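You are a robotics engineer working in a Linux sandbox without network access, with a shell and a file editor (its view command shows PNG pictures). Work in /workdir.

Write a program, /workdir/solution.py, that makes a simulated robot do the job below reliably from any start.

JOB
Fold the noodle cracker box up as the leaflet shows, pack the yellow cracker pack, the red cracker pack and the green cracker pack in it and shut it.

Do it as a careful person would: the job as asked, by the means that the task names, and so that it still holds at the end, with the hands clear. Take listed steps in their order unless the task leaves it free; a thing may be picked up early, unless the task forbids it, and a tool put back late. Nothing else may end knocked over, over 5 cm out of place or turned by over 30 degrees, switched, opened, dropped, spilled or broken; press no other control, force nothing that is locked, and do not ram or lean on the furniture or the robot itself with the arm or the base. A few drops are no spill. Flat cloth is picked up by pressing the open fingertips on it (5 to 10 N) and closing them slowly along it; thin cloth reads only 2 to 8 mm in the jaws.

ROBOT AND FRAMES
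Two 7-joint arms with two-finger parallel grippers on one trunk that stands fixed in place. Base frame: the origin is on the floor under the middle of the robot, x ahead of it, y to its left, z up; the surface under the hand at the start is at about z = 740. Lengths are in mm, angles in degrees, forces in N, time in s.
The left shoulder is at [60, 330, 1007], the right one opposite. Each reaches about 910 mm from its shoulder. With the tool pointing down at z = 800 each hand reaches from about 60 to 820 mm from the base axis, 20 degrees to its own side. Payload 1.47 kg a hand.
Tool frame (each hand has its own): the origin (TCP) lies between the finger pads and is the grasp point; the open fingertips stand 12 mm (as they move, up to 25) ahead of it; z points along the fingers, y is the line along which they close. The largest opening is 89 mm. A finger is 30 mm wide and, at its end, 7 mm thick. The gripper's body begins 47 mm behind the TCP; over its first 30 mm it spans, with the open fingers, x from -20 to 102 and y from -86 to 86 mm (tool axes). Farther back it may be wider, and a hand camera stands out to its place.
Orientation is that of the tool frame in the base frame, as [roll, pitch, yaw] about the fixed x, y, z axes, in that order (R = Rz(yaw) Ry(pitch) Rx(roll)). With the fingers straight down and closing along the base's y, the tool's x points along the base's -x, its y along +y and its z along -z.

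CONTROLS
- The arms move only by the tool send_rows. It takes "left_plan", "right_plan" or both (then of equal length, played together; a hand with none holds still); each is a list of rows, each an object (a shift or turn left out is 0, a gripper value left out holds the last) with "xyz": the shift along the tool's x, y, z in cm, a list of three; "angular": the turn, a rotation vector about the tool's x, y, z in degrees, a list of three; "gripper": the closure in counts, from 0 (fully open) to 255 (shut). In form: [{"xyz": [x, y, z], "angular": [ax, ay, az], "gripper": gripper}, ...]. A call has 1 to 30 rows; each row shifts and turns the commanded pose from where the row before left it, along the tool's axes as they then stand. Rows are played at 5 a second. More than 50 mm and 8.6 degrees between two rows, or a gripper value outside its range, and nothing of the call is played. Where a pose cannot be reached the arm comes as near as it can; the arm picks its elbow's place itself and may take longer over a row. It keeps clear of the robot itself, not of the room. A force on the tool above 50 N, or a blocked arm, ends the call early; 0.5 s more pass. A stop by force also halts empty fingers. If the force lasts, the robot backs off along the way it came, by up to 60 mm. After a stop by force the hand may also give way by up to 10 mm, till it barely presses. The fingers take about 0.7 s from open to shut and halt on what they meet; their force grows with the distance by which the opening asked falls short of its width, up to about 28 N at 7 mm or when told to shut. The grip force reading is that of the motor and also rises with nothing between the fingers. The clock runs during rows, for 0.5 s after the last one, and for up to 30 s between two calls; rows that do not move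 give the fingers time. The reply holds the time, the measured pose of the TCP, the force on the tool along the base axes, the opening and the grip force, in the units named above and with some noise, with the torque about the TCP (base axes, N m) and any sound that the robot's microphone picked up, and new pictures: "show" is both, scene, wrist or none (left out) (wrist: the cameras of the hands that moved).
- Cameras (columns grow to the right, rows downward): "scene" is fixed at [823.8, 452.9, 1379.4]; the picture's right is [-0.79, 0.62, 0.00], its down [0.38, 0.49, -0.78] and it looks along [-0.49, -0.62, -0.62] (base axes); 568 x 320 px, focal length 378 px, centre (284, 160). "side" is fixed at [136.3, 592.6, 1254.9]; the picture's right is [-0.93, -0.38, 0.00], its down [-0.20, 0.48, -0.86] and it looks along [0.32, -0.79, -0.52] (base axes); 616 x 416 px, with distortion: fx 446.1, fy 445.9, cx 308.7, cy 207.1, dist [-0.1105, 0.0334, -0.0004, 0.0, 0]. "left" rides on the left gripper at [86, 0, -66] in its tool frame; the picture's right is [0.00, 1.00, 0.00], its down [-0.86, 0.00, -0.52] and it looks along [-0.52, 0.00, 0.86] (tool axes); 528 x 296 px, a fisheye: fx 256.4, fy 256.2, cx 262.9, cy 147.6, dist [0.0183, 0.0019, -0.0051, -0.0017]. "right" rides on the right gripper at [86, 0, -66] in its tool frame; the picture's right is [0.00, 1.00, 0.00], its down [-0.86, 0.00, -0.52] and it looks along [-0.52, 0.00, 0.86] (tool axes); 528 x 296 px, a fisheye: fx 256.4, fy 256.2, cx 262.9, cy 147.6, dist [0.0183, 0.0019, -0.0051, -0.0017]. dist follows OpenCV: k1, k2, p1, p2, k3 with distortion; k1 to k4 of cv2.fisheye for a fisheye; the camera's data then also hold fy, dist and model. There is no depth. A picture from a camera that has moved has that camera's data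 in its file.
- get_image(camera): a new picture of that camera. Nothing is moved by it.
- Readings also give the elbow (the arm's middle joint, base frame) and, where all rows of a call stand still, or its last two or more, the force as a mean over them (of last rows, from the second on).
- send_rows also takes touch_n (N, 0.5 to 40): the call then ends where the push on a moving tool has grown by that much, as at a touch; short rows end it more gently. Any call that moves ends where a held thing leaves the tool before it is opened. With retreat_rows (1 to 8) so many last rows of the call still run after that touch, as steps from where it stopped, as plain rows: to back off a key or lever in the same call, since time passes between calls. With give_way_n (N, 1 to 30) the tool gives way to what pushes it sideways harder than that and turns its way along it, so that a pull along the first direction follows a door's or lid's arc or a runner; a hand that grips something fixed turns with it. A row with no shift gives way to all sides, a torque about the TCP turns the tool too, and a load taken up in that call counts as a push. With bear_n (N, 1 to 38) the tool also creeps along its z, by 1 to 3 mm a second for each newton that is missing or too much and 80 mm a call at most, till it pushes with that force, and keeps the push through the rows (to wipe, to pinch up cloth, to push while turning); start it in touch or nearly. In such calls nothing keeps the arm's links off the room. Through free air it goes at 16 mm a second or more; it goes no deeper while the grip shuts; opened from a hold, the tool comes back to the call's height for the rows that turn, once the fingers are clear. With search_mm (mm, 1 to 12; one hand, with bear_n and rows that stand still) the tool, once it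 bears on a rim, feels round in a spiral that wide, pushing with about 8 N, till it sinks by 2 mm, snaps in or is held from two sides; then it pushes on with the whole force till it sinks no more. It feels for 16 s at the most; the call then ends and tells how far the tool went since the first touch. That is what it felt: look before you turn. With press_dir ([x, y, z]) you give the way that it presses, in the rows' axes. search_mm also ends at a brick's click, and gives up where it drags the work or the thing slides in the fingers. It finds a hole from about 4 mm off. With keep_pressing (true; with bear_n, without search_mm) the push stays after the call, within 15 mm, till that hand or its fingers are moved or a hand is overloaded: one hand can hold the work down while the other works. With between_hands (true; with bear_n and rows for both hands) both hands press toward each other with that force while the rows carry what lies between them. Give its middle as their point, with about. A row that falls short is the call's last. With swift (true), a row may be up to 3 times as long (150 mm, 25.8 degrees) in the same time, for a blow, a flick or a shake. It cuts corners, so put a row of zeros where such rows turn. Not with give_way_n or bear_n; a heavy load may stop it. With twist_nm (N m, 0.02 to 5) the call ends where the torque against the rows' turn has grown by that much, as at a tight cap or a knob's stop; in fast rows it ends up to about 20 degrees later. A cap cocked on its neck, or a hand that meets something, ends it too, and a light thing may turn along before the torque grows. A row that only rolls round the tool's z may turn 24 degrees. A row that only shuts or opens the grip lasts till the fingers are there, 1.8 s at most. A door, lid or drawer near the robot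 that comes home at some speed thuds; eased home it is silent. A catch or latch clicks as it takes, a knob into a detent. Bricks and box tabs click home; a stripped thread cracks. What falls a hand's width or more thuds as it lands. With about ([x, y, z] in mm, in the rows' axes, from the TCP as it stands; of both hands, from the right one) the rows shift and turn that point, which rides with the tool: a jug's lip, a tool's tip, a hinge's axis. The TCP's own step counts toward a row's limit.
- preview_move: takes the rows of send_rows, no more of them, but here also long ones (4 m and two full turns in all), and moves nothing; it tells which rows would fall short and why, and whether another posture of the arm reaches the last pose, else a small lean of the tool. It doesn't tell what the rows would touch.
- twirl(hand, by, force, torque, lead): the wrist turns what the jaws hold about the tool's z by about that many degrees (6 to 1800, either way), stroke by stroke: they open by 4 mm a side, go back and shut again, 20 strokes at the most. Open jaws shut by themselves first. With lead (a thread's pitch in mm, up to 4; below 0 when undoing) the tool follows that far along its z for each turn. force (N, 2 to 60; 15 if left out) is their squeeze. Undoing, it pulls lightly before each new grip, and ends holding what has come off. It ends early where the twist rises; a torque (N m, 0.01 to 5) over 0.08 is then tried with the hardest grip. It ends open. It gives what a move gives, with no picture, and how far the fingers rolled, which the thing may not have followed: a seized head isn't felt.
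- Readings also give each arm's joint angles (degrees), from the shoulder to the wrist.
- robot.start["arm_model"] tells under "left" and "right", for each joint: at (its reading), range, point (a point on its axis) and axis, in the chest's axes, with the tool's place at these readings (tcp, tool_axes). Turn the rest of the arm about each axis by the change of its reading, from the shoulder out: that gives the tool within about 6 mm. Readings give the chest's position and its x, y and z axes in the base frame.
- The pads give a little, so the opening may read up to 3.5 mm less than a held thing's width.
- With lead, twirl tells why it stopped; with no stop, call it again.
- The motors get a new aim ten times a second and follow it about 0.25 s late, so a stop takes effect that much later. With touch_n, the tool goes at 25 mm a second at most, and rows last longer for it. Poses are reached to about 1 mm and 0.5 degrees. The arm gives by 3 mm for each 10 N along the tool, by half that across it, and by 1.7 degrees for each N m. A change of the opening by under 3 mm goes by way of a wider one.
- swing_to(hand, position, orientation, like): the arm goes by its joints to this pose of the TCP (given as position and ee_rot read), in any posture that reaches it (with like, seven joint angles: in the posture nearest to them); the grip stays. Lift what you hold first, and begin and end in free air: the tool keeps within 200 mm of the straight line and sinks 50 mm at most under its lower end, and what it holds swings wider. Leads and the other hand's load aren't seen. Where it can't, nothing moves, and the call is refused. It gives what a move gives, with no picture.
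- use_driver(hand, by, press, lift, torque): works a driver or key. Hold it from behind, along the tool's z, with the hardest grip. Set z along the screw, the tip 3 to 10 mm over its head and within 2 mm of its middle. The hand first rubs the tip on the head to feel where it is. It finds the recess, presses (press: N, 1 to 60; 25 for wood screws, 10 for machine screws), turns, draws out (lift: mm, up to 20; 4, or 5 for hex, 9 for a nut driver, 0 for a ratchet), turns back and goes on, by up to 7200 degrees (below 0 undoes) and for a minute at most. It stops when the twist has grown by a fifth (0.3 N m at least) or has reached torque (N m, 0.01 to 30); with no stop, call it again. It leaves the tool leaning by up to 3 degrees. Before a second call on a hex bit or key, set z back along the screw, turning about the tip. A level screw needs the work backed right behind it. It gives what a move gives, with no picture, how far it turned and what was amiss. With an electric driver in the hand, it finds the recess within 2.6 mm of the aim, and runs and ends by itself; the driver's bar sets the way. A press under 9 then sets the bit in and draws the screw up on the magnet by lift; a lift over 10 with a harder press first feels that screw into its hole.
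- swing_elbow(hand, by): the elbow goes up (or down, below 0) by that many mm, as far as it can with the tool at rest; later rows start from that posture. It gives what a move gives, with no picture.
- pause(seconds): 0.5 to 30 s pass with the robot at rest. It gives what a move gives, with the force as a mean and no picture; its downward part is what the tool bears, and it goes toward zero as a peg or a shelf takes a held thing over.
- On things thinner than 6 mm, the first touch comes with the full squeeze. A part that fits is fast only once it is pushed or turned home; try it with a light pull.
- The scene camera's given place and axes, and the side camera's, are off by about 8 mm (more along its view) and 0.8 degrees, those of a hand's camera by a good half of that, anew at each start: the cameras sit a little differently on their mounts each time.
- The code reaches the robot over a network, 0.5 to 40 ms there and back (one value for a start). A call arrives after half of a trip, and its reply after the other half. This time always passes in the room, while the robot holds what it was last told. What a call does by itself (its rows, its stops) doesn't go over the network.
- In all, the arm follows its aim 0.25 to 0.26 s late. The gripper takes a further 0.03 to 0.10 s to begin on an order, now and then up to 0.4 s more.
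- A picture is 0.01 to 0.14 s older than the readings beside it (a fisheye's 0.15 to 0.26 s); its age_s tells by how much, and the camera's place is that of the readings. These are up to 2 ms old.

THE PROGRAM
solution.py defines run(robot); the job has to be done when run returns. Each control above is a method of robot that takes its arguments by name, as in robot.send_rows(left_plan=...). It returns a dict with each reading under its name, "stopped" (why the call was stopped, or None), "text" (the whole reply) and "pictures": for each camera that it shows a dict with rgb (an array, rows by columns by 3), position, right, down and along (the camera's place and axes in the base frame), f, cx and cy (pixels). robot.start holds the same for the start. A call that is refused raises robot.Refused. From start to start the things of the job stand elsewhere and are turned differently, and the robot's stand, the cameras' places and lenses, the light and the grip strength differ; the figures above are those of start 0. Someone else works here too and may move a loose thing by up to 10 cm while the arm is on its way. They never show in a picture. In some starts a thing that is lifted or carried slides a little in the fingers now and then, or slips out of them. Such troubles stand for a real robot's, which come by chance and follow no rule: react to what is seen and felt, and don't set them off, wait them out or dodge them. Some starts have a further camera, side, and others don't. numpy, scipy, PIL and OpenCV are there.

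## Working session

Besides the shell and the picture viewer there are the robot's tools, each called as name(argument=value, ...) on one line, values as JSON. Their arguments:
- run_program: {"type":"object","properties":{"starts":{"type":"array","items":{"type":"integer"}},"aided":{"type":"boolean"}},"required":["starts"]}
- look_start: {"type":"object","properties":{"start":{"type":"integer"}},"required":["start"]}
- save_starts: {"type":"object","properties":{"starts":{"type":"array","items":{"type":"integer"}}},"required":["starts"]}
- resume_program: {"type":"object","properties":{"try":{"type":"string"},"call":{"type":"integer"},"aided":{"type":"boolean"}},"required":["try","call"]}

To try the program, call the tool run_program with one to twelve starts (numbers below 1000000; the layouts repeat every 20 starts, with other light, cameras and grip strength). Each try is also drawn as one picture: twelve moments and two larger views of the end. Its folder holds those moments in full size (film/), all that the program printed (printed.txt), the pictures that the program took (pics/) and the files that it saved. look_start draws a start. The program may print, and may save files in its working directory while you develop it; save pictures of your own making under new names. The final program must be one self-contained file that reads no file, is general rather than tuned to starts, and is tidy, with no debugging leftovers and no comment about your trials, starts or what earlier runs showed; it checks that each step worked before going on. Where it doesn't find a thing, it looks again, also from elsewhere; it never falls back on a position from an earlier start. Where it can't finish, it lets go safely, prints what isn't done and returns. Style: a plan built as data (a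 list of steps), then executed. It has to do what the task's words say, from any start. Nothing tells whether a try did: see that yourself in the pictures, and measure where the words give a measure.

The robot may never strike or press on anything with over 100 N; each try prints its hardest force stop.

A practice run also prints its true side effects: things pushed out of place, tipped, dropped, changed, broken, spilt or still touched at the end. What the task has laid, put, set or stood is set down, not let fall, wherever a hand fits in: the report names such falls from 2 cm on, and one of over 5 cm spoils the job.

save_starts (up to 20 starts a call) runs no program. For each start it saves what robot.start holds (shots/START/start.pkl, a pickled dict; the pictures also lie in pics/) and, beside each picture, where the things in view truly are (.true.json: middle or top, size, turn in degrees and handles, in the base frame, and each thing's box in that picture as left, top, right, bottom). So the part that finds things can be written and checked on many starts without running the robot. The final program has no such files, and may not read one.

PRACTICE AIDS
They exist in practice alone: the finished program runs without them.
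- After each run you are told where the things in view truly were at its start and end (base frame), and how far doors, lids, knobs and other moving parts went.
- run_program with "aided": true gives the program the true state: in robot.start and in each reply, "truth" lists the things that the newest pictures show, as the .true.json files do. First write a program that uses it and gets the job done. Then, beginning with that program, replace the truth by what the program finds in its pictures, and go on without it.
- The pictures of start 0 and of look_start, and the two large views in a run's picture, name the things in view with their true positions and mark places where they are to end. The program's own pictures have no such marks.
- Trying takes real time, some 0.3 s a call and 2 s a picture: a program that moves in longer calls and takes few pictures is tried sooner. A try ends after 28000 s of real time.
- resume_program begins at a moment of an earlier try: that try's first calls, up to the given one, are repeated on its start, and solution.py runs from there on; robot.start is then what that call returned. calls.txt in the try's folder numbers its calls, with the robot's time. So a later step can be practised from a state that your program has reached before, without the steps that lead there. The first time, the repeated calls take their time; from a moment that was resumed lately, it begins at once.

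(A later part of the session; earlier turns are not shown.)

```bash
cd /workdir && wc -l src/*.py dev/wrap.py && cat src/f_job.py
```

```text
   87 src/a_geom.py
  115 src/b_model.py
  327 src/c_vision.py
  238 src/d_arms.py
  119 src/e_hinge.py
  653 src/f_job.py
   57 src/g_plan.py
  120 dev/wrap.py
 1716 total

# --------------------------------------------------------------- the job

# Places of the middle of the box at which both hands reach what they have to: x, heading.
WORK_X, WORK_HEADING = 385, 5
SHUTTING_PLACE = (372, 58)
PACK_Y = -5

SURVEY = {
    'left': (down(300, 210, 310, 180), [27, -41, 0, 134, 0, 87, -153]),
    'right': (down(290, -200, 310, 180), [29, -42, 0, 135, 0, 87, -150]),
}
PACK_LOOKOUTS = [(300, 210, 310, 180), (430, 130, 290, 180), (420, 150, 290, 0), (440, 0, 290, -90)]
BLANK_LOOKOUTS = [(290, -200, 310, 180), (380, -260, 300, 180), (400, -300, 300, -90)]
CALIBRATION = {
    'right': [(0, -120, 190, 90), (50, -110, 190, 0), (10, -170, 170, -70), (-60, -150, 210, -140)],
    'left': [(-80, 30, 210, -170), (-30, 20, 200, -90), (30, 50, 170, 0), (-30, 60, 170, 80)],
}
TOP_LOOKOUT = down(-90, 10, 170, 170, 88)
LID_LOOKOUT = down(-70, -110, 240, 160, 88)
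LOCKED_FRONT = {'near side': 90.5, 'far side': 90, 'near front ear': 90, 'far front ear': 90,
                'front wall': 89.5, 'wall top': 79, 'inner wall': 100}


def check(condition, complaint):
    if not condition:
        raise Trouble(complaint)


def side_of(name):
    return -1 if name.startswith('near') else 1


def front_pad(y, z, lean, width):
    """The left hand astride the front wall, the end of its outer pad at y and z."""
    return pad_pose(vec(40, y, z), ori(0, (0, lean)), width, -Y)


def on_lid(back_wall, lid, along, inside):
    """The point so far along the lid and so far off its inner face, at these folds."""
    slope = back_wall + lid
    return vec(0, -FRONT_Y - WALL * cos(back_wall) - along * cos(slope) + inside * sin(slope),
               CARD / 2 + WALL * sin(back_wall) + along * sin(slope) + inside * cos(slope))


class Job:
    """What is known of the box and the packs, and the steps that work on them."""

    def __init__(self, robot):
        self.arms = Arms(robot)
        self.mounts = dict.fromkeys(HANDS)
        self.folds = dict.fromkeys(PANELS, 0.0)
        self.seen = self.folds  # the folds as the last picture showed them
        self.loose = set()      # the folds that may change by themselves
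        self.station = None     # where the box ought to be
        self.holding = None     # how a hand holds the box now
        self.locked = False
        self.headroom = 100
        self.packs = {}

    # ---- looking

    def view(self, hand):
        return self.arms.view(hand, self.mounts[hand])

    def in_base(self, x, y, height, camera):
        return self.arms.from_base(down(x, y, self.arms.frame.origin[2] + height, camera))

    def find_box(self, hand, lookout, *unsure):
        """Find the box anew, and the folds it is unsure of; a surprise is looked at from higher up."""
        self.loose.update(unsure)
        for higher in (0, 50, 100):
            self.arms.travel(hand, shifted(lookout, Z * higher), self.headroom, settle=1)
            fit = measure_box(self.view(hand), self.arms.frame, self.folds, sorted(self.loose), unsure)
            if fit.share < (0.5 if higher == 100 else 0.6) or fit.count < 40:
                continue
            moved, self.arms.frame = fit.frame.gap(self.arms.frame), fit.frame
            if moved < 16 or higher == 100:
                self.seen = fit.folds
                self.folds.update({fold: fit.folds[fold] for name in unsure for fold in other_folds(name)[0]})
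                return
        raise Trouble('the box is not to be seen')

    def look(self, hand, lookout, *unsure):
        self.find_box(hand, lookout, *unsure)
        check(self.arms.frame.gap(self.station) < 45, 'the box has been moved')

    def check_fold(self, name, least):
        check(self.folds[name] >= least, f'the {name} stands at {self.folds[name]:.0f} degrees only')

    def slope(self):
        return self.folds['back wall'] + self.folds['lid']

    def search_packs(self, colours):
        """Look over the whole table, from one lookout after the other."""
        missing = list(colours)
        for lookout in PACK_LOOKOUTS:
            self.arms.travel('left', self.in_base(*lookout), 250, settle=1)
            view = self.view('left')
            for colour in list(missing):
                place = find_pack(view, colour, vec(450, 80, self.arms.frame.origin[2]), 330)
                if place:
                    self.packs[colour] = place
                    missing.remove(colour)
            if not missing:
                return
        raise Trouble(f'the {missing[0]} pack is not to be seen')

    def see_pack(self, view, colour, reach):
        """Find a pack anew near its last place, on the table or in the box."""
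        place = find_pack(view, colour, self.packs[colour].origin, reach)
        if place:
            x, y, z = self.arms.frame.from_base(place.origin)
            floor = CARD if abs(x) < SIDE_X and abs(y) < FRONT_Y else 0
            self.packs[colour] = fit_pack(view, colour, place.moved(0, 0, floor - z, 0))[0]
        return bool(place)

    # ---- holding

    def withdraw(self, hand):
        """Open a hand that pinches and raise it; False if the arm cannot rise from there."""
        arms = self.arms
        if 1.5 < arms.width(hand) < 26 and arms.aimed(hand).tip[2] < self.headroom:
            arms.grip(hand, 28)
        try:
            arms.rise(hand, arms.aimed(hand).tip[2] + 30 * arms.pressing(hand))
            arms.rise(hand, self.headroom)
        except Trouble:
            return False
        return True

    def let_go(self):
        """Raise both hands clear of the box; one that is hemmed in goes toward its shoulder first."""
        arms, self.holding = self.arms, None
        for hand in [hand for hand in ('right', 'left') if not self.withdraw(hand)]:
            if not self.withdraw(hand):
                pose = arms.aimed(hand)
                home = unit((arms.frame.from_base(SHOULDER[hand]) - pose.tip) * (1, 1, 0))
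                arms.go(hand, shifted(pose, 50 * home))
                check(self.withdraw(hand), f'the {hand} hand cannot rise')

    def lower(self, hand, pose, complaint, touch=8):
        """Go down to the pose, unless the fingers meet something on the way."""
        arms = self.arms
        check(arms.go(hand, pose, touch=touch) or arms.actual(hand).tip[2] < pose.tip[2] + 2.5, complaint)

    def clear_hands(self):
        """Take the hands apart, and only then turn them."""
        self.let_go()
        ways = {}
        for hand, x, y, camera in (('left', 0, 130, 0), ('right', -20, -220, -90)):
            cameras = azimuth_and_lean(self.arms.aimed(hand).axes)[0], camera
            ways[hand] = [down(x, y, max(150, self.headroom), c) for c in cameras]
        self.arms.move(ways)
        self.arms.resync(*HANDS)

    def hold_down(self, hold, lookout, *unsure):
        """Have one hand press the board to the table while the other looks from its lookout."""
        arms, hand = self.arms, hold.hand
        if self.holding != hold or not arms.pressing(hand):
            self.clear_hands()
            arms.travel(OTHER[hand], lookout, self.headroom)
            pose = down(hold.x, hold.y, 0, hold.camera, 0, hold.lean)
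            pose = at_height(pose, CARD + 5 + abs(pose.axes[2, :2]) @ (14.5, 5))
            arms.travel(hand, at_height(pose, 65), self.headroom)
            self.lower(hand, pose, 'something is in the way of the holding hand')
            arms.reach(hand, pose)
            arms.keep_pressing(hand, 24)
            self.holding = hold
        self.look(OTHER[hand], lookout, *unsure)
        check(arms.pressing(hand) and np.linalg.norm(arms.actual(hand).tip[:2] - hold[1:3]) < 16,
              'the holding hand is not in its place')

    def pinch_front(self, x=0, lean=0):
        """Have the left hand hold the box by its finished front wall."""
        if self.holding == x:
            return
        self.clear_hands()
        self.find_box('left', down(x + 30, 110, 135, 0, 30))
        pose = down(x, 83, 27 if self.headroom > 200 else 18, 0, 28, (lean, 0))
        self.arms.reach('left', at_height(pose, 62))
        self.lower('left', pose, 'the fingers do not fit over the front wall')
        self.arms.grip('left', 6.5, settle=3)
        self.arms.resync('left')
        check(7.3 < self.arms.width('left') < 15, 'the front wall is not in the fingers')
        self.holding = x

    def pinch_side(self):
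        """Have the left hand hold the box by its near side, which stands."""
        self.clear_hands()
        pose = down(-SIDE_X, 20, 22, 90, 44)
        self.arms.travel('left', at_height(pose, 62), self.headroom)
        self.lower('left', pose, 'the fingers do not fit over the side')
        self.arms.grip('left', 0, settle=3)
        check(self.arms.width('left') > 1.5, 'the side is not in the fingers')

    # ---- moving the box

    def move_box(self):
        """Bring the box to its station."""
        for _ in range(3):
            if self.arms.frame.gap(self.station) < 12:
                return
            if self.locked:
                self.pinch_front()
                self.carry_box()
            elif self.folds['near side'] > 60:
                self.pinch_side()
                self.carry_box()
            else:
                self.slide_blank()
        check(self.arms.frame.gap(self.station) < 25, 'the box cannot be brought to its place')

    def slide_blank(self):
        """Catch the flat blank by two notches in its outline, and slide it along the table.

        The right hand feels for the table.  The left one hovers: its notch may lie beyond the edge.
        """
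        arms, heights = self.arms, dict.fromkeys(HANDS, 3.0)

        def notches(gap, lift=0):
            return {'left': [down(-113 - gap, 149.7 + gap, heights['left'] + lift, 0)],
                    'right': [down(127 + 2 * gap, -154.2 - gap, heights['right'] + lift, 126.6)]}

        self.let_go()
        arms.move(notches(10, self.headroom))
        arms.move(notches(10, 5), step=25, settle=1)
        arms.resync(*HANDS)
        for _ in range(8):
            arms.move(notches(10), step=2)
            missing, table = 4 - arms.force('right')[2], arms.actual('right').tip[2]
            above = arms.actual('left').tip[2] - table - 0.6 - max(arms.force('left')[2] - 1, 0) / 2.2
            if missing < 1.5 and abs(above) < 0.6:
                break
            heights['right'] -= missing / 2.2
            heights['left'] -= above + missing / 2.2 * (missing > 3)
            check(max(arms.force(hand)[2] for hand in HANDS) < 14, 'a finger stands on the blank')
        check(missing < 1.5 and abs(table) < 2, 'the fingertips do not find the table')
        arms.move(notches(-1.5), step=4)
        start = arms.frame
        shift, turned = self.station.origin - start.origin, wrap(self.station.heading - start.heading)
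        ways = {hand: [] for hand in HANDS}
        for part in np.linspace(0, 1, 7)[1:]:
            arms.frame = start.moved(*shift[:2] * part, 0, turned * part)
            for hand, (pose,) in notches(-1.5).items():
                ways[hand].append(arms.to_base(pose))
        arms.move({hand: map(arms.from_base, way) for hand, way in ways.items()}, step=10, sweep=2.5)
        arms.move(notches(1, 4), step=4)
        arms.move(notches(1, self.headroom))
        arms.resync(*HANDS)
        arms.travel('left', down(0, 130, 150, 0), self.headroom)
        self.find_box('right', down(0, -120, 190, 90))

    def carry_box(self):
        """Take the box to its station with the left hand, which pinches a wall."""
        pose, self.arms.frame = self.arms.aimed('left'), Frame(
            *self.station.origin[:2], self.arms.frame.origin[2], self.station.heading)
        self.arms.go('left', pose, step=15, sweep=3)
        self.let_go()
        self.find_box('left', down(30, 110, 135, 0, 30))

    def free_y(self, front):
        """How far to the left the box may stand with this much room before the packs."""
        axes = Frame(WORK_X, 0, 0, WORK_HEADING)
        rim = [(x, y, 0) for x in np.linspace(-62, 62, 9) for y in (-26, 26)]
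        points = axes.from_base(np.vstack([pack.to_base(rim) for pack in self.packs.values()]))
        return min(points[abs(points[:, 0]) < 125, 1], default=1000) - front

    def set_station(self, x, y):
        self.station = Frame(x, y, self.arms.frame.origin[2], WORK_HEADING)
        self.move_box()

    # ---- the steps

    def survey(self):
        self.arms.frame = Frame(0, 0, TABLE, 0)
        for hand, (pose, joints) in SURVEY.items():
            self.arms.swing(hand, pose, joints)
        self.search_packs(PACK_COLOURS)
        for lookout in BLANK_LOOKOUTS:
            self.arms.travel('right', self.in_base(*lookout), 250, settle=1)
            view = self.view('right')
            frame = search_box(view, Frame(430, -180, TABLE, 0), self.folds, 240, range(0, 360, 6))
            fit = measure_box(view, frame, self.folds, (), ())
            if fit.share > 0.5 and fit.count > 100:
                self.arms.frame = Frame(*fit.frame.origin, wrap(fit.frame.heading))
                return
        raise Trouble('the blank is not to be seen')

    def place_blank(self):
        self.set_station(WORK_X, np.clip(self.free_y(226), -240, -100))

    def calibrate(self):
        """The flat blank, seen from several sides, tells how each camera sits on its hand."""
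        views = []
        self.arms.travel('left', down(0, 130, 150, 0), self.headroom)
        for hand, lookouts in CALIBRATION.items():
            for lookout in lookouts:
                self.arms.travel(hand, down(*lookout), self.headroom, settle=1)
                views.append(self.view(hand))
            self.clear_hands()
        mounts = dict.fromkeys(HANDS)
        fit = fit_box(views, self.arms.frame, self.folds, {}, mounts, (14, 9, 6, 4, 2.5, 2.5, 2))
        check(fit.share > 0.75, 'the pictures of the blank do not agree')
        self.mounts, self.arms.frame = mounts, fit.frame

    def fold_panel(self, name):
        """Lift a panel that lies on the table, and crease it."""
        lift, hinge = LIFTS[name], Hinge(self.arms, name)
        lookout = down(*(hinge.point + hinge.out * 25)[:2], 125, lift.camera, 70)
        self.hold_down(lift.hold, lookout, *self.loose & {name})
        angle = self.folds[name] if self.folds[name] > 20 else 0
        for tries in range(4):
            if angle > 6:
                break
            check(tries < 3, f'the {name} does not come up')
            self.folds[name] = angle = hinge.pry()
            self.hold_down(lift.hold, lookout)
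        self.loose.add(name)
        hinge.stand_up(angle)
        hinge.fold_over()
        self.folds[name] = lift.rest
        ears = [ear for ear, panel in PANELS.items() if panel.parent == name]
        self.folds.update(dict.fromkeys(ears, -35))
        self.loose.update(ears)
< truncated lines 335-373 >
...adius * sin(angle) + 18 * cos(lean), 0, width, (0, -lean))

        self.arms.reach('left', down(0, 150, 75, 0, 60), down(0, 148, 19.5, 0, 60), step=20)
        self.arms.go('left', pose(0, 30), pose(0, 0), step=4, settle=2)
        check(self.arms.width('left') > 1.5, 'the inner wall is not in the fingers')
        self.arms.go('left', *[pose(angle, 0) for angle in (10, 20, 30, 40, 50, 60, 45, 30)],
                     pose(30, 70), step=8, settle=2)
        self.folds.update({'front wall': 24, 'inner wall': 67})
        self.look('left', lookout, 'front wall')
        self.check_fold('front wall', 12)

    def square_side(self, name):
        """Push a side wall upright, so that the inner wall can pass over its ear."""
        out = X * side_of(name)

        def pose(reach, height):
            return pad_pose(out * (SIDE_X + reach) + (0, 40, height), ori(90, 3 * out[:2]), 60, -out)

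        self.arms.travel('left', pose(22, 90), self.headroom)
        self.arms.go('left', pose(22, 34), pose(4, 34), pose(-2, 34), step=12, settle=2)
        self.arms.go('left', pose(15, 34), pose(15, 90), step=20)

    def roll_inner_wall(self):
        """The outer finger holds the front wall up; the inner one takes the inner wall round."""
        arms, angle, radius = self.arms, self.folds['front wall'], INNER_Y - FRONT_Y
        behind = FRONT_Y + radius * cos(angle) + 10
        low = min(radius * sin(angle) - 6, 36)
        arms.travel('left', front_pad(behind + 2, 75, 3, 70), self.headroom)
        arms.reach('left', front_pad(behind, low, 3, 70), step=15)
        way = [front_pad(FRONT_Y + radius * cos(t), radius * sin(t) - 9, 3, 70)
               for t in (28, 36, 44, 52) if t > angle]
        arms.go('left', *way, front_pad(min(108, behind), 37, 3, 70), front_pad(90.5, 36, 3, 70),
                front_pad(91.5, 36, 52, 70), step=8)
        for height, lean, width in ((36.3, 49, 46.5), (39.4, 40, 40.8), (39.9, 28, 37.5), (36.7, 16, 34.2),
                                    (31, 6, 30.9), (26, 0, 27.5), (21, 0, 22), (18, 0, 17), (17, 0, 13.4)):
            arms.go('left', front_pad(89, height, lean, width), step=4, sweep=5)
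            check(arms.force('left')[2] < 22, 'the inner wall jams on an ear')
        arms.go('left', front_pad(89, 16, 0, 10), front_pad(83, 16, 0, 0), settle=3)
        for height in (11, 10, 9, 8):
            arms.go('left', front_pad(83, height, 0, 0), step=2, settle=8)
            if arms.width('left') < 13:
                return
        raise Trouble('the inner wall does not close on the ears')

    def press_tabs_home(self):
        """The right hand presses the wall top flat while the left one guides the inner wall."""
        arms, self.holding = self.arms, None
        arms.rise('right', 35)
        arms.rise('right', 95)
        arms.resync('left')
        guide = arms.aimed('left')
        thumb = down(-66, guide.tip[1] + 2.5, 56.5, 90, 0, (-18, 6))
        arms.go('right', down(-40, -110, 100, -90), down(-80, -90, 100, 90))
        arms.reach('right', shifted(thumb, (-14, -45, 22)), shifted(thumb, Z * 7))
        arms.go('right', thumb, step=3)
        arms.heard, depth = '', 0

        def press(width):
            nonlocal depth
            depth += np.clip((42 - np.linalg.norm(arms.force('right'))) / 5, -1, 3)
            arms.move({'left': [at_height(guide, max(guide.tip[2] - 0.8 * depth, 4))._replace(width=width)],
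                       'right': [shifted(thumb, vec(-0.2, -0.3, -1) * depth)]}, step=2, settle=1)

        for width in [7.5] * 8 + [0] * 3 + [7.5] * 2:
            press(width)
            if 'click' in arms.heard:
                break
        for _ in range(3):
            press(13)
        arms.pause(2)
        arms.go('right', thumb, shifted(thumb, (-10, -45, 6)), down(-80, -110, 100, 90), step=20)
        return 'click' in arms.heard

    def lock_front_wall(self):
        lookout = down(20, 150, 125, 0, 60)
        self.hold_down(FLOOR_HOLD, lookout, 'front wall')
        for name in ('near side', 'far side'):
            if self.seen[name] < 88:
                self.square_side(name)
        unlocked = {**self.folds, 'front wall': 52, 'wall top': 25, 'inner wall': 80}, set(self.loose)
        try:
            self.roll_inner_wall()
            clicked = self.press_tabs_home()
            self.let_go()
            self.folds.update(LOCKED_FRONT)
            self.loose -= set(LOCKED_FRONT)
            self.look('left', lookout, 'front wall')
            check(self.folds['front wall'] > (70 if clicked else 78), 'the tabs are not in their slots')
        except Trouble:
            self.folds, self.loose = unlocked
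            raise
        self.folds.update(LOCKED_FRONT)
        self.loose -= set(LOCKED_FRONT)
        self.locked = True

    def make_room_for_lid(self):
        self.set_station(WORK_X + 7, np.clip(self.free_y(124), -140, -50))

    def raise_back_wall(self):
        """Swing the back wall up and crease the lid, holding them by the near wing."""
        arms = self.arms
        self.pinch_front(52, 25)
        self.look('right', down(-105, -190, 130 if self.headroom < 200 else 230, 90, 70))

        def pose(back_wall, lid, width):
            tip = on_lid(back_wall, lid, 75, 16) - X * (LID_X + 8 * (width > 50))
            return Pose(tip, ori(90, (0, back_wall + lid - 35)), width)

        start = self.folds['back wall'], self.folds['lid']
        above = on_lid(*start, 75, 70) - on_lid(*start, 75, 16)
        arms.reach('right', shifted(pose(*start, 70), above), pose(*start, 70), step=20)
        arms.go('right', pose(*start, 30), pose(*start, 0), step=3, settle=3)
        check(arms.width('right') > 1.5, 'the wing is not in the fingers')
        self.headroom = 240
        self.folds.update({'back wall': 34, 'lid': 21})
        self.loose.update(('back wall', 'lid'))
        way = [pose(angle, start[1] * (90 - angle) / 90, 0) for angle in range(10, 91, 10) if angle > start[0]]
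        arms.go('right', *way, step=12, settle=5)
        arms.go('right', *[pose(angle, 92 - angle, 0) for angle in (80, 70, 60, 50, 42, 36)],
                step=10, settle=10)
        arms.go('right', pose(42, 46, 0), pose(47, 30, 0), step=12)
        arms.go('right', pose(47, 30, 30), pose(47, 30, 70), step=5, settle=2)
        arms.go('right', shifted(pose(47, 30, 70), (0, 45, 25)))
        self.let_go()
        self.look('right', LID_LOOKOUT, 'lid')
        check(self.slope() > 42, 'the lid does not stay up')

    def over_pack(self, colour, height, width):
        """The left hand above a pack, its camera as nearly toward the box as the wrist allows."""
        pack = self.packs[colour]
        middle = outward('left', down(*pack.origin, 0))
        camera = min((c for c in (pack.heading, pack.heading + 180) if abs(wrap(c - middle)) < 160),
                     key=lambda c: abs(wrap(c + 100)))
        return self.arms.from_base(down(*pack.origin + Z * height, camera, width))

    def look_at_packs(self, colours):
        """The places of these packs in the box, as x, y and turn."""
        self.arms.travel('left', down(0, PACK_Y, 125, -90, 70), 110, settle=1)
        view, places = self.view('left'), []
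        for colour in colours:
            check(self.see_pack(view, colour, 60), f'the {colour} pack does not lie in the box')
            x, y, _ = self.arms.frame.from_base(self.packs[colour].origin)
            places.append((x, y, wrap(self.packs[colour].heading - self.arms.frame.heading - 90, 180)))
        return places

    def pick_pack(self, colour, grip):
        """Take a pack with the fingertips this high up its sides; gives the pose it was taken in."""
        arms, height = self.arms, 135
        for _ in range(6):
            expected = self.packs[colour]
            arms.travel('left', self.over_pack(colour, height, 62), 60, settle=1)
            if not self.see_pack(self.view('left'), colour, 120):
                self.search_packs([colour])
            if np.linalg.norm(self.packs[colour].origin - expected.origin) > 25:
                height = 135
            elif height > 60:
                height = 55
            else:
                break
        pose = self.over_pack(colour, grip, 62)
        arms.reach('left', at_height(pose, pose.tip[2] + 24))
        self.lower('left', pose, f'the fingers do not fit over the {colour} pack', touch=6)
        arms.grip('left', 44, settle=4)
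        pose = arms.aimed('left')
        if not 47 < arms.width('left') < 56:
            arms.grip('left', 70)
            raise Trouble(f'the {colour} pack is not in the fingers')
        return pose

    def set_down(self, pose):
        """Lower what the left hand holds till it lies, and let go of it."""
        arms = self.arms
        if not arms.go('left', shifted(pose, Z * 6), touch=8, carrying=True):
            check(arms.actual('left').tip[2] < pose.tip[2] + 14, 'the pack does not go in')
        arms.go('left', shifted(pose, -Z), step=2, touch=4, carrying=True)
        arms.grip('left', 57, settle=3)
        arms.rise('left', 70)

    def carry_pack(self, colour, taken, slot):
        """Carry the pack low, lift it over the wall, and see how it lies in the fingers."""
        arms = self.arms
        over, way = shifted(slot, Z * 53), [shifted(taken, Z * 27)]
        if taken.tip[1] > 215:
            part = (taken.tip[1] - 190) / (taken.tip[1] - slot.tip[1])
            way.append(over._replace(tip=way[0].tip + (slot.tip - taken.tip) * (part, part, 0)))
        arms.go('left', *way, at_height(way[-1], over.tip[2]), over, step=25, settle=1, carrying=True)
        check(arms.width('left') > 47, f'the {colour} pack has slipped out')
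        arms.resync('left')
        expected = Frame(*arms.frame.to_base((slot.tip[0], PACK_Y, CARD + 53)), arms.frame.heading + 90)
        place, share = fit_pack(self.view('left'), colour, expected)
        if share > 0.6:
            slid = arms.frame.from_base(place.origin)[1] - PACK_Y
            slot = shifted(slot, -Y * slid)
        arms.go('left', at_height(slot, over.tip[2]), carrying=True)
        self.set_down(slot)

    def put_pack(self, colour, x):
        arms = self.arms
        self.clear_hands()
        self.look('left', down(30, 110, 135, 0, 62))
        grip = 11 if x == 0 else 7
        taken = self.pick_pack(colour, grip)
        try:
            self.carry_pack(colour, taken, down(x, PACK_Y, CARD + grip, -90, 44))
        except Trouble:
            if arms.width('left') > 47:
                arms.rise('left', taken.tip[2] + 62)
                arms.reach('left', at_height(taken, arms.aimed('left').tip[2]))
                self.set_down(taken)
            raise
        self.packs[colour] = Frame(*arms.frame.to_base((x, PACK_Y, CARD)), arms.frame.heading + 90)
        (at_x, at_y, turned), = self.look_at_packs([colour])
        check(abs(at_x - x) < 9 and abs(at_y - PACK_Y) < 7 and abs(turned) < 7,
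              f'the {colour} pack lies askew')

    def spread_packs(self, *colours):
        """Open the fingers between two packs, to make room for the third."""
        arms = self.arms
        self.look('left', down(30, 110, 135, 0, 62))
        places = self.look_at_packs(colours)
        pose = down(np.mean([x for x, _, _ in places]), PACK_Y, 14, -90)
        arms.reach('left', at_height(pose, 60), at_height(pose, 30))
        self.lower('left', pose, 'the fingers do not fit between the packs')
        arms.go('left', *[down(0, PACK_Y, 14, -90, width) for width in (20, 35, 45, 52, 58)], settle=3)
        places = self.look_at_packs(colours)
        check(all(abs(x) > 60 for x, _, _ in places), 'the packs are not far enough apart')

    def bring_box_forward(self):
        self.set_station(*SHUTTING_PLACE)

    def tuck_wings(self):
        """Both hands squeeze the wings in, and take the lid down by them."""
        arms, start = self.arms, (self.folds['back wall'], self.folds['lid'])

        def both(*stages, **options):
            ways = {hand: [] for hand in HANDS}
            for back_wall, lid, x, inside, shift in stages:
                for hand, sign in zip(HANDS, (1, -1)):
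                    lean = np.interp(back_wall + lid, (60, 110), (5, 13))
                    beside = vec(sign * (x + 14.5 * cos(lean)), 0, -14.5 * sin(lean))
                    tip = on_lid(back_wall, lid, 125, inside) + beside + shift
                    ways[hand].append(Pose(tip, ori(180, (sign * lean, 0)), 0))
            arms.move(ways, **options)

        ahead = on_lid(*start, 125, 18)[1] + 60
        arms.travel('left', down(100, 60, self.headroom, 0), self.headroom)
        arms.travel('left', down(140, ahead + 10, 205, 180), 205)
        both((*start, 135, 18, (0, 55, 20)), settle=1)
        arms.resync(*HANDS)
        both((*start, 131, 18, 0), step=20)
        both((*start, 117, 18, 0), (*start, 107, 21, 0), (*start, 94.5, 23, 0), step=5, settle=2)
        check(arms.force('left')[0] > 2.5 and arms.force('right')[0] < -2.5, 'the wings are not between the hands')
        both(*[(back_wall, lid, 94.5, 23, Y * lead) for back_wall, lid, lead in (
            (42, 38, 0), (48, 50, 0), (57, 51, 0), (65, 52, 0), (74, 53, 0), (82, 54, 1),
            (90, 56, 2), (90, 64, 3), (90, 71, 3), (90, 78, 3)) if back_wall + lid > sum(start)], step=6)
        both((90, 78, 102, 23, Y * 3), (90, 78, 125, 23, (0, 3, 5)), (90, 78, 130, 23, (0, 3, 60)), step=10)
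        self.folds.update({'back wall': 90, 'lid': 80, 'near wing': 89, 'far wing': 89,
                           'near back ear': 90, 'far back ear': 90})
        self.loose = {'back wall', 'lid'}
        arms.travel('left', down(100, 150, 200, 180), 200)

    def shut_lid(self):
        arms, lookout = self.arms, TOP_LOOKOUT
        self.clear_hands()
        self.look('right', LID_LOOKOUT, 'lid')
        if self.slope() < 155:
            self.tuck_wings()
        self.headroom = 150
        self.look('right', lookout, 'lid')
        self.check_fold('lid', 68)
        arms.travel('right', down(-20, 45, 110, 180), self.headroom)
        check(arms.go('right', down(-20, 45, 49.5, 180), step=5, settle=5, touch=20)
              or arms.actual('right').tip[2] < 53, 'something keeps the lid from shutting')
        self.folds['lid'] = 90
        self.look('right', lookout, 'lid')
        self.check_fold('lid', 86)

    def firm_front_wall(self):
        """Press the wall top flat once more, since the fingers have held the box by it."""
        pose = down(0, FRONT_Y - 1, 57, 0)
        self.clear_hands()
        self.arms.reach('left', at_height(pose, 110), pose, step=20)
        self.arms.keep_pressing('left', 28)
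        self.arms.pause(2)
        self.let_go()
        self.look('left', down(70, 60, 150, 0, 70), 'far wing')
        self.clear_hands()
        self.look('right', TOP_LOOKOUT, 'near wing')
        for name, least in (('lid', 84), ('near wing', 75), ('far wing', 75)):
            check(self.seen[name] > least, f'the {name} has sprung out')
```

```bash
cd /workdir && sed -n 330,378p src/f_job.py; cat src/c_vision.py
```

```text
        """One finger backs the side wall while the other sweeps the ear round and squeezes it."""
        sign, end = side_of(name), PANELS[name].out
        hand, lookout = 'left' if end[1] > 0 else 'right', down(sign * 105, end[1] * 140, 125, 0, 60)
        if hand == 'left':
            self.hold_down(FLOOR_HOLD, lookout)
        else:
            self.pinch_front()
            self.look(hand, lookout)
        wall = np.clip(self.folds[PANELS[name].parent], 80, 92)
        up, inward = vec(sign * cos(wall), 0, sin(wall)), vec(-sign * sin(wall), 0, cos(wall))
        backing = vec(sign * SIDE_X, 0, CARD / 2) + end * (EAR_Y - 25)

        def pose(angle, width, height, gap=0, tilt=4):
            pad = backing - inward * (2 + gap + 15 * cos(angle)) + up * height
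            across = end * cos(angle) + (inward * cos(tilt) + up * sin(tilt)) * sin(angle)
            return Pose(pad + across * width / 2,
                        ori(sign * end[1] * angle, (sign * (90 - wall + tilt), 0)), width)

        self.arms.reach(hand, pose(-50, 58, 85, 5), pose(-50, 58, 60, 5))
        self.arms.go(hand, pose(-50, 58, 12, 5), pose(-25, 56, 10, 3), pose(0, 57, 8), pose(20, 58, 8),
                     pose(45, 56, 8), pose(70, 44, 14), pose(90, 14, 20, -1, 0), step=12, settle=3)
        self.arms.go(hand, pose(90, 18, 40, 1, 0), pose(90, 18, 85, 1, 0), step=20)
        self.folds[name] = 88
        self.look(hand, lookout, name)
        self.check_fold(name, 72)

    def raise_front_wall(self):
        """Pull the front wall up by the inner wall, which stands on it like a handle."""
        lookout = down(20, 150, 125, 0, 60)
        self.hold_down(FLOOR_HOLD, lookout)

        def pose(angle, width):
            lean, radius = angle / 3, INNER_Y - FRONT_Y
            return down(0, FRONT_Y + radius * cos(angle) - 18 * sin(lean),
                        CARD / 2 + radius * sin(angle) + 18 * cos(lean), 0, width, (0, -lean))

        self.arms.reach('left', down(0, 150, 75, 0, 60), down(0, 148, 19.5, 0, 60), step=20)
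        self.arms.go('left', pose(0, 30), pose(0, 0), step=4, settle=2)
        check(self.arms.width('left') > 1.5, 'the inner wall is not in the fingers')
        self.arms.go('left', *[pose(angle, 0) for angle in (10, 20, 30, 40, 50, 60, 45, 30)],
                     pose(30, 70), step=8, settle=2)
        self.folds.update({'front wall': 24, 'inner wall': 67})
        self.look('left', lookout, 'front wall')
        self.check_fold('front wall', 12)

    def square_side(self, name):
        """Push a side wall upright, so that the inner wall can pass over its ear."""
        out = X * side_of(name)


# --------------------------------------------------------------- seeing

LEAST_STEP = 0.12   # the contrast of an edge
PLAY = 2.5          # how far a fold may be off its usual angle


class View:
    """A hand camera's picture; mount is the error of the camera's place (shift, turn), if known."""

    def __init__(self, hand, picture, blobs, mount):
        self.hand, self.picture, self.blobs = hand, picture, blobs
        self.rgb = np.asarray(picture['rgb'], np.float32)
        self.pale = cv2.GaussianBlur(self.rgb[..., 1], (0, 0), 0.7)
        self.calibrated = mount is not None
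        self.set_mount(mount if self.calibrated else np.zeros(6))

    def set_mount(self, mount):
        axes = np.array([self.picture[key] for key in ('right', 'down', 'along')], float).T
        self.eye = np.asarray(self.picture['position'], float) + axes @ mount[:3]
        self.axes = axes @ turn(mount[3:])

    def project(self, points):
        p = self.picture
        local = (points - self.eye) @ self.axes
        radius = np.hypot(local[..., 0], local[..., 1]) + 1e-9
        angle = np.arctan2(radius, local[..., 2])
        bent = angle * (1 + sum(k * angle ** (2 * i + 2) for i, k in enumerate(p['dist'])))
        scale = np.where(angle < 1.35, bent, 10) / radius
        return local[..., :2] * scale[..., None] * (p['f'], p['fy']) + (p['cx'], p['cy'])

    def shows(self, points):
        """Which points lie in the picture and are not hidden by a hand."""
        pixels = self.project(points)
        height, width = self.pale.shape
        seen = np.all((pixels > 5) & (pixels < (width - 6, height - 6)), axis=-1)
        seen &= np.linalg.norm(pixels - (width / 2, height / 2), axis=-1) < 0.51 * width
        rays = points - self.eye
        length = np.linalg.norm(rays, axis=-1)
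        for centre, radius in self.blobs:
            along = np.clip(rays @ (centre - self.eye) / length, 0, length)
            nearest = self.eye + rays * (along / length)[..., None]
            seen &= np.linalg.norm(nearest - centre, axis=-1) > radius
        return seen

    @staticmethod
    def read(image, pixels):
        if not pixels.size:
            return np.zeros(pixels.shape[:-1])
        pixels = pixels.astype(np.float32)
        return cv2.remap(image, pixels[..., 0], pixels[..., 1], cv2.INTER_LINEAR,
                         borderMode=cv2.BORDER_REPLICATE)

    def from_above(self, image, middle, reach, cell):
        """The image laid on the level plane through middle, and where it is valid."""
        steps = np.arange(-reach, reach + cell / 2, cell)
        points = middle + steps[None, :, None] * X + steps[:, None, None] * Y
        return self.read(image, self.project(points)), self.shows(points)

    def find_steps(self, image, pixels, normals, reach):
        """Along each normal, the offset and the contrast of the best step from high to low."""
        offsets = np.arange(-reach - 2, reach + 2.1, 0.5)
        values = self.read(image, pixels[:, None] + normals[:, None] * offsets[None, :, None])
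        drop = values[:, :-4] - values[:, 4:]
        offsets = offsets[2:-2]
        peak = (drop[:, 1:-1] >= drop[:, :-2]) & (drop[:, 1:-1] > drop[:, 2:])
        contrast = drop[:, 1:-1] / (values[:, 1:-5] + 10)
        score = np.where(peak, contrast, 0) * np.exp(-0.5 * (offsets[1:-1] / (reach + 1)) ** 2)
        rows, best = np.arange(len(pixels)), score.argmax(axis=1)
        before, at, after = (drop[rows, best + i] for i in range(3))
        fine = 0.25 * (before - after) / np.minimum(before - 2 * at + after, -1e-6)
        found = np.where(peak[rows, best], contrast[rows, best], 0)
        return offsets[best + 1] + np.clip(fine, -0.25, 0.25), found


def solve(residuals, values, spread, scale):
    """Robust least squares from these values; spread tells how far each may be off zero."""
    for _ in range(3):
        errors = residuals(values)
        slopes = np.array([(residuals(values + step) - errors) / 0.01
                           for step in np.eye(len(values)) * 0.01]).T
        weights = 0.3 / (1 + (errors / scale) ** 2) ** 2
        normal = slopes.T @ (slopes * weights[:, None]) + np.diag(1 / spread ** 2)
        values = values - np.linalg.solve(normal, slopes.T @ (errors * weights) + values / spread ** 2)
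    return values


def on_panels(placed, numbers, points):
    axes, offsets = (np.array(column)[numbers] for column in zip(*placed.values()))
    return np.einsum('nij,nj->ni', axes, points) + offsets


Edges = namedtuple('Edges', 'panels local pixels normals offsets found outer')


def match_edges(view, frame, folds, reach):
    """Look for the box's borders in the picture, within reach pixels of where they should be.

    Gives each one's panel, its place on that panel, its pixel and the normal there, how far along
    that normal a step lies, whether one was found, and whether it is part of the box's outline.
    A face in the light is paler than the table; one in the shade or before board may be darker.
    """
    placed, eye = place_panels(folds), frame.from_base(view.eye)
    axes = np.array([a for a, _ in placed.values()])[EDGE_PANEL]
    middle = on_panels(placed, EDGE_PANEL, EDGE_POINT)
    distance = np.linalg.norm(eye - middle, axis=1)
    to_eye = np.einsum('nji,nj->ni', axes, unit(eye - middle))
    across = unit(np.cross(EDGE_TANGENT, to_eye))
    slant = np.sum(across * EDGE_NORMAL, axis=1)
    across *= np.sign(slant)[:, None]
    face = EDGE_POINT + np.where(EDGE_CUT[:, None], Z * np.sign(to_eye[:, 2:]), across) * CARD / 2
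    rim = EDGE_POINT + np.where(EDGE_CUT[:, None], Z * np.sign(across[:, 2:]), across) * CARD / 2

    def depth_beside(local, pixels):
        beside = local + across * distance[:, None] * pixels / view.picture['f']
        return (board_depth(placed, eye, on_panels(placed, EDGE_PANEL, beside)) - 1) * distance

    def pixels_of(local):
        return view.project(frame.to_base(on_panels(placed, EDGE_PANEL, local)))

    behind = np.minimum(depth_beside(rim, 0.5), depth_beside(rim, 2.5))
    inside = depth_beside(face, -2.5)
    usable = (behind > 6) & (inside < 12) & ~(EDGE_CUT & ((inside < -12) | (abs(slant) < 0.15)))
    usable &= view.shows(frame.to_base(middle))
    pixels = pixels_of(EDGE_POINT)
    along = pixels_of(EDGE_POINT + EDGE_TANGENT) - pixels
    normals = unit(along)[:, ::-1] * (1, -1)
    normals *= np.sign(np.sum(normals * (pixels_of(EDGE_POINT + across) - pixels), axis=1))[:, None]
    covered = np.cumsum(np.linalg.norm(along, axis=1) * EDGE_SPACING * usable)
    usable &= np.diff(covered // 4, prepend=-1) > 0

    outer, normals = np.isinf(behind[usable]), normals[usable]
    lit = outer & (axes[:, 2, 2] * np.sign(to_eye[:, 2]) > 0.5)[usable]
    falls = view.find_steps(view.pale, pixels_of(face)[usable], normals, reach)
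    rises = view.find_steps(view.pale, pixels_of(rim)[usable], -normals, reach)
    strength = [contrast * np.exp(-0.5 * (offsets / (reach + 1)) ** 2) for offsets, contrast in (falls, rises)]
    rising = np.where(lit, 0, strength[1]) > strength[0]
    local = np.where(rising[:, None], rim[usable], face[usable])
    pixels = view.project(frame.to_base(on_panels(placed, EDGE_PANEL[usable], local)))
    return Edges(EDGE_PANEL[usable], local, pixels, normals, np.where(rising, -rises[0], falls[0]),
                 np.where(rising, rises[1], falls[1]) > LEAST_STEP, outer)


Fit = namedtuple('Fit', 'frame folds share count')


def fit_box(views, frame, folds, play, mounts=None, reaches=(12, 7, 4, 2.5, 2.5)):
    """Fit the box's place, the folds that have play and, if given, the cameras' mounts."""
    hands = sorted({view.hand for view in views}) if mounts else []
    spread = np.r_[30, 30, 8, list(play.values()), [4, 4, 4, 0.5, 0.5, 0.5] * len(hands)]
    values, known = np.zeros(len(spread)), 3 + len(play)

    def changed(values):
        for view in views if hands else ():
            view.set_mount(values[known:].reshape(-1, 6)[hands.index(view.hand)])
        return (frame.moved(*values[:2], 0, values[2]),
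                {**folds, **{name: folds[name] + v for name, v in zip(play, values[3:])}})

    def residuals(values):
        new_frame, new_folds = changed(values)
        placed, errors = place_panels(new_folds), []
        for view, edges in zip(views, matches):
            pixels = view.project(new_frame.to_base(on_panels(placed, edges.panels, edges.local)))
            errors.append(np.sum((pixels - edges.pixels) * edges.normals, axis=1) - edges.offsets)
        return np.concatenate(errors)[found]

    for reach in reaches:
        now = changed(values)
        matches = [match_edges(view, *now, reach) for view in views]
        found = np.concatenate([edges.found for edges in matches])
        outer = np.concatenate([edges.outer for edges in matches])
        if found.sum() < 20:
            return Fit(frame, folds, 0, 0)
        values = solve(residuals, values, spread, 0.6 * reach)
    if mounts:
        mounts.update(zip(hands, values[known:].reshape(-1, 6)))
    count = np.sum(abs(residuals(values)) < 1.5)
    return Fit(*changed(values), count / np.sum(outer | found), count)


def slopes_of(image, blur):
    image = cv2.GaussianBlur(image, (0, 0), blur)
    return cv2.Sobel(image, cv2.CV_32F, 1, 0) / 8, cv2.Sobel(image, cv2.CV_32F, 0, 1) / 8


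def search_box(view, frame, folds, reach, headings):
    """The likeliest place of the box within reach of frame, by its outline on the table."""
    cell, half = 4, 360
    plane = frame.origin + Z * CARD
    image, valid = view.from_above(np.log(view.pale + 10), plane, reach + half, cell)
    gx, gy = slopes_of(image, 1)
    gain = cv2.erode(valid.astype(np.float32), np.ones((5, 5))) / (np.hypot(gx, gy) + 0.08)
    gx, gy = gx * gain, gy * gain
    placed, best = place_panels(folds), (-np.inf, frame)
    for heading in headings:
        turned = frame.moved(0, 0, 0, heading)
        shape = np.zeros((2 * half // cell + 1,) * 2, np.float32)
        for name, (axes, offset) in placed.items():
            rays = turned.to_base(BORDERS[name][0] @ axes.T + offset) - view.eye
            shadow = view.eye + rays * ((plane[2] - view.eye[2]) / np.minimum(rays[:, 2:], -20))
            cv2.fillConvexPoly(shape, np.int32(np.round((shadow - plane + half)[:, :2] / cell)), 1)
        sx, sy = slopes_of(shape, 1.5)
        score = (cv2.matchTemplate(gx, sx, cv2.TM_CCORR) + cv2.matchTemplate(gy, sy, cv2.TM_CCORR))
        _, top, _, (column, row) = cv2.minMaxLoc(score)
        if top > best[0]:
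            best = top, turned.moved(column * cell - reach, row * cell - reach, 0, 0)
    return best[1]


def support(view, frame, folds):
    """How well the picture bears out the box at these folds; no step in it counts twice."""
    edges = match_edges(view, frame, folds, 3)
    steps = (edges.pixels + edges.normals * edges.offsets[:, None])[edges.found]
    crowd = np.sum(np.linalg.norm(steps[:, None] - steps, axis=-1) < 3.5, axis=1)
    gain = (1 - (edges.offsets[edges.found] / 2.2) ** 2) / crowd
    return gain.sum() - np.where(edges.outer, 0.7, 0.2)[~edges.found].sum()


def other_folds(name):
    """The angles that a fold may have; the lid takes the back wall and the wings along."""
    if name != 'lid':
        return [{name: angle} for angle in range(-40 if name.endswith(' ear') else 0,
                                                 93 if name == 'front wall' else 110, 4)]
    guesses = []
    for slope in range(0, 181, 2):
        back_wall = np.interp(slope, (0, 53, 84, 108, 146), (0, 33, 45, 57, 90))
        wing = 52 if slope < 146 else 89
        guesses.append({'back wall': back_wall, 'lid': slope - back_wall, 'near wing': wing, 'far wing': wing})
    return guesses


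def measure_box(view, frame, folds, loose, unsure):
    """Fit the box near frame, or wherever it has gone, with its loose folds.

    The folds named in unsure get another angle if the picture clearly speaks for it.
    """
    play, mounts = dict.fromkeys(loose, PLAY), None if view.calibrated else {view.hand: None}

    def merit(fit):
        return support(view, fit.frame, fit.folds)

    def fit_from(start):
        fit = fit_box([view], start, folds, play, mounts)
        if view.calibrated:
            fit = max(fit, fit_box([view], start, folds, play, reaches=(4, 2.5, 2.5)), key=merit)
        for name in unsure if fit.share else ():
            guess = max(other_folds(name), key=lambda guess: support(view, fit.frame, {**fit.folds, **guess}))
            if max(abs(angle - folds[fold]) for fold, angle in guess.items()) > 3:
                other = fit_box([view], fit.frame, {**folds, **guess}, play, reaches=(6, 4, 2.5))
                fit = other if merit(other) > merit(fit) + 8 else fit
        return fit

    fit = fit_from(frame)
    if fit.share < 0.8 or any(abs(fit.folds[name] - folds[name]) > 8 for name in unsure):
        fit = max(fit, fit_from(search_box(view, frame, folds, 140, range(-42, 43, 6))), key=merit)
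    return fit


def tint(view, colour):
    """How strongly each pixel has a pack's colour: above 0 on the pack, below 0 on wood and board."""
    red, green, blue = cv2.split(cv2.GaussianBlur(view.rgb, (0, 0), 0.7))
    excess, neutral = {
        'yellow': (np.minimum(green, np.minimum(3 * green - 1.5 * red, 4 * red - 3.3 * green)) - blue, 0.12),
        'red': (red - 1.5 * np.maximum(green, blue) + 0.5 * blue, 0.14),
        'green': (green - np.maximum(red, 0.8 * blue), 0.01),
    }[colour]
    return np.clip((excess / (red + green + blue + 20) - neutral) * 1000, -70, 200)


def fit_pack(view, colour, frame):
    """Fit a pack that lies flat to its outline; gives its place and the share that fits."""
    image, share = tint(view, colour), 0
    for reach in (7, 4, 2.5, 2.5):
        eye, points, outs = frame.from_base(view.eye), [], []
        for out, half, along, length in ((X, PACK[0] / 2, Y, PACK[1]), (Y, PACK[1] / 2, X, PACK[0])):
            for sign in (1, -1):
                height = 0 if sign * eye @ out > half else PACK[2]
                for s in np.linspace(-0.42, 0.42, 16):
                    points.append(sign * half * out + s * length * along + height * Z)
                    outs.append(sign * out)
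        seen = view.shows(frame.to_base(points))
        if seen.sum() < 22:
            return frame, 0
        points, outs = np.array(points)[seen], np.array(outs)[seen]
        pixels = view.project(frame.to_base(points))
        normals = unit(view.project(frame.to_base(points + np.cross(outs, Z))) - pixels)[:, ::-1] * (1, -1)
        normals *= np.sign(np.sum(normals * (view.project(frame.to_base(points + outs)) - pixels),
                                  axis=1))[:, None]
        offsets, contrast = view.find_steps(image + 170, pixels, normals, reach)
        targets = pixels + normals * np.where(contrast > 0.08, offsets, 50)[:, None]

        def residuals(values):
            moved = frame.moved(*values[:2], 0, values[2]).to_base(points + outs * values[3])
            return np.sum((view.project(moved) - targets) * normals, axis=1)

        values = solve(residuals, np.zeros(4), vec(20, 20, 10, 1), 0.7 * reach)
        share = np.mean(abs(residuals(values)) < 1.8)
        frame = frame.moved(*values[:2], 0, values[2])
    return frame, share


def find_pack(view, colour, middle, reach):
    """The place of a pack that lies within reach of middle, or None."""
    cell, half = 3, 78
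    image, valid = view.from_above(tint(view, colour), middle + Z * PACK[2] * 0.6, reach + half, cell)
    image = np.clip(cv2.dilate(image, np.ones((2, 2))), 0, 50) / 50 * valid.astype(np.float32)
    steps, headings, scores = np.arange(-half, half + 1, cell), range(0, 180, 6), []
    for heading in headings:
        along = abs(steps[None] * cos(heading) + steps[:, None] * sin(heading))
        across = abs(steps[:, None] * cos(heading) - steps[None] * sin(heading))
        outside = np.maximum(along - PACK[0] / 2, across - PACK[1] / 2)
        tray = (outside < 0) & (np.hypot(along - 36, across) > 20)
        ring = (outside > 5) & (outside < 14)
        shape = np.float32(tray / tray.sum() - ring / ring.sum())
        scores.append(cv2.matchTemplate(image, shape, cv2.TM_CCORR))
    score, best = np.max(scores, axis=0), np.argmax(scores, axis=0)
    for _ in range(4):
        _, top, _, (column, row) = cv2.minMaxLoc(score)
        if top < 0.25:
            break
        place = middle + (column * cell - reach, row * cell - reach, 0)
        frame, share = fit_pack(view, colour, Frame(*place, headings[best[row, column]]))
        if share > 0.75:
            return frame
        cv2.circle(score, (column, row), 15, 0, -1)
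    return None
```

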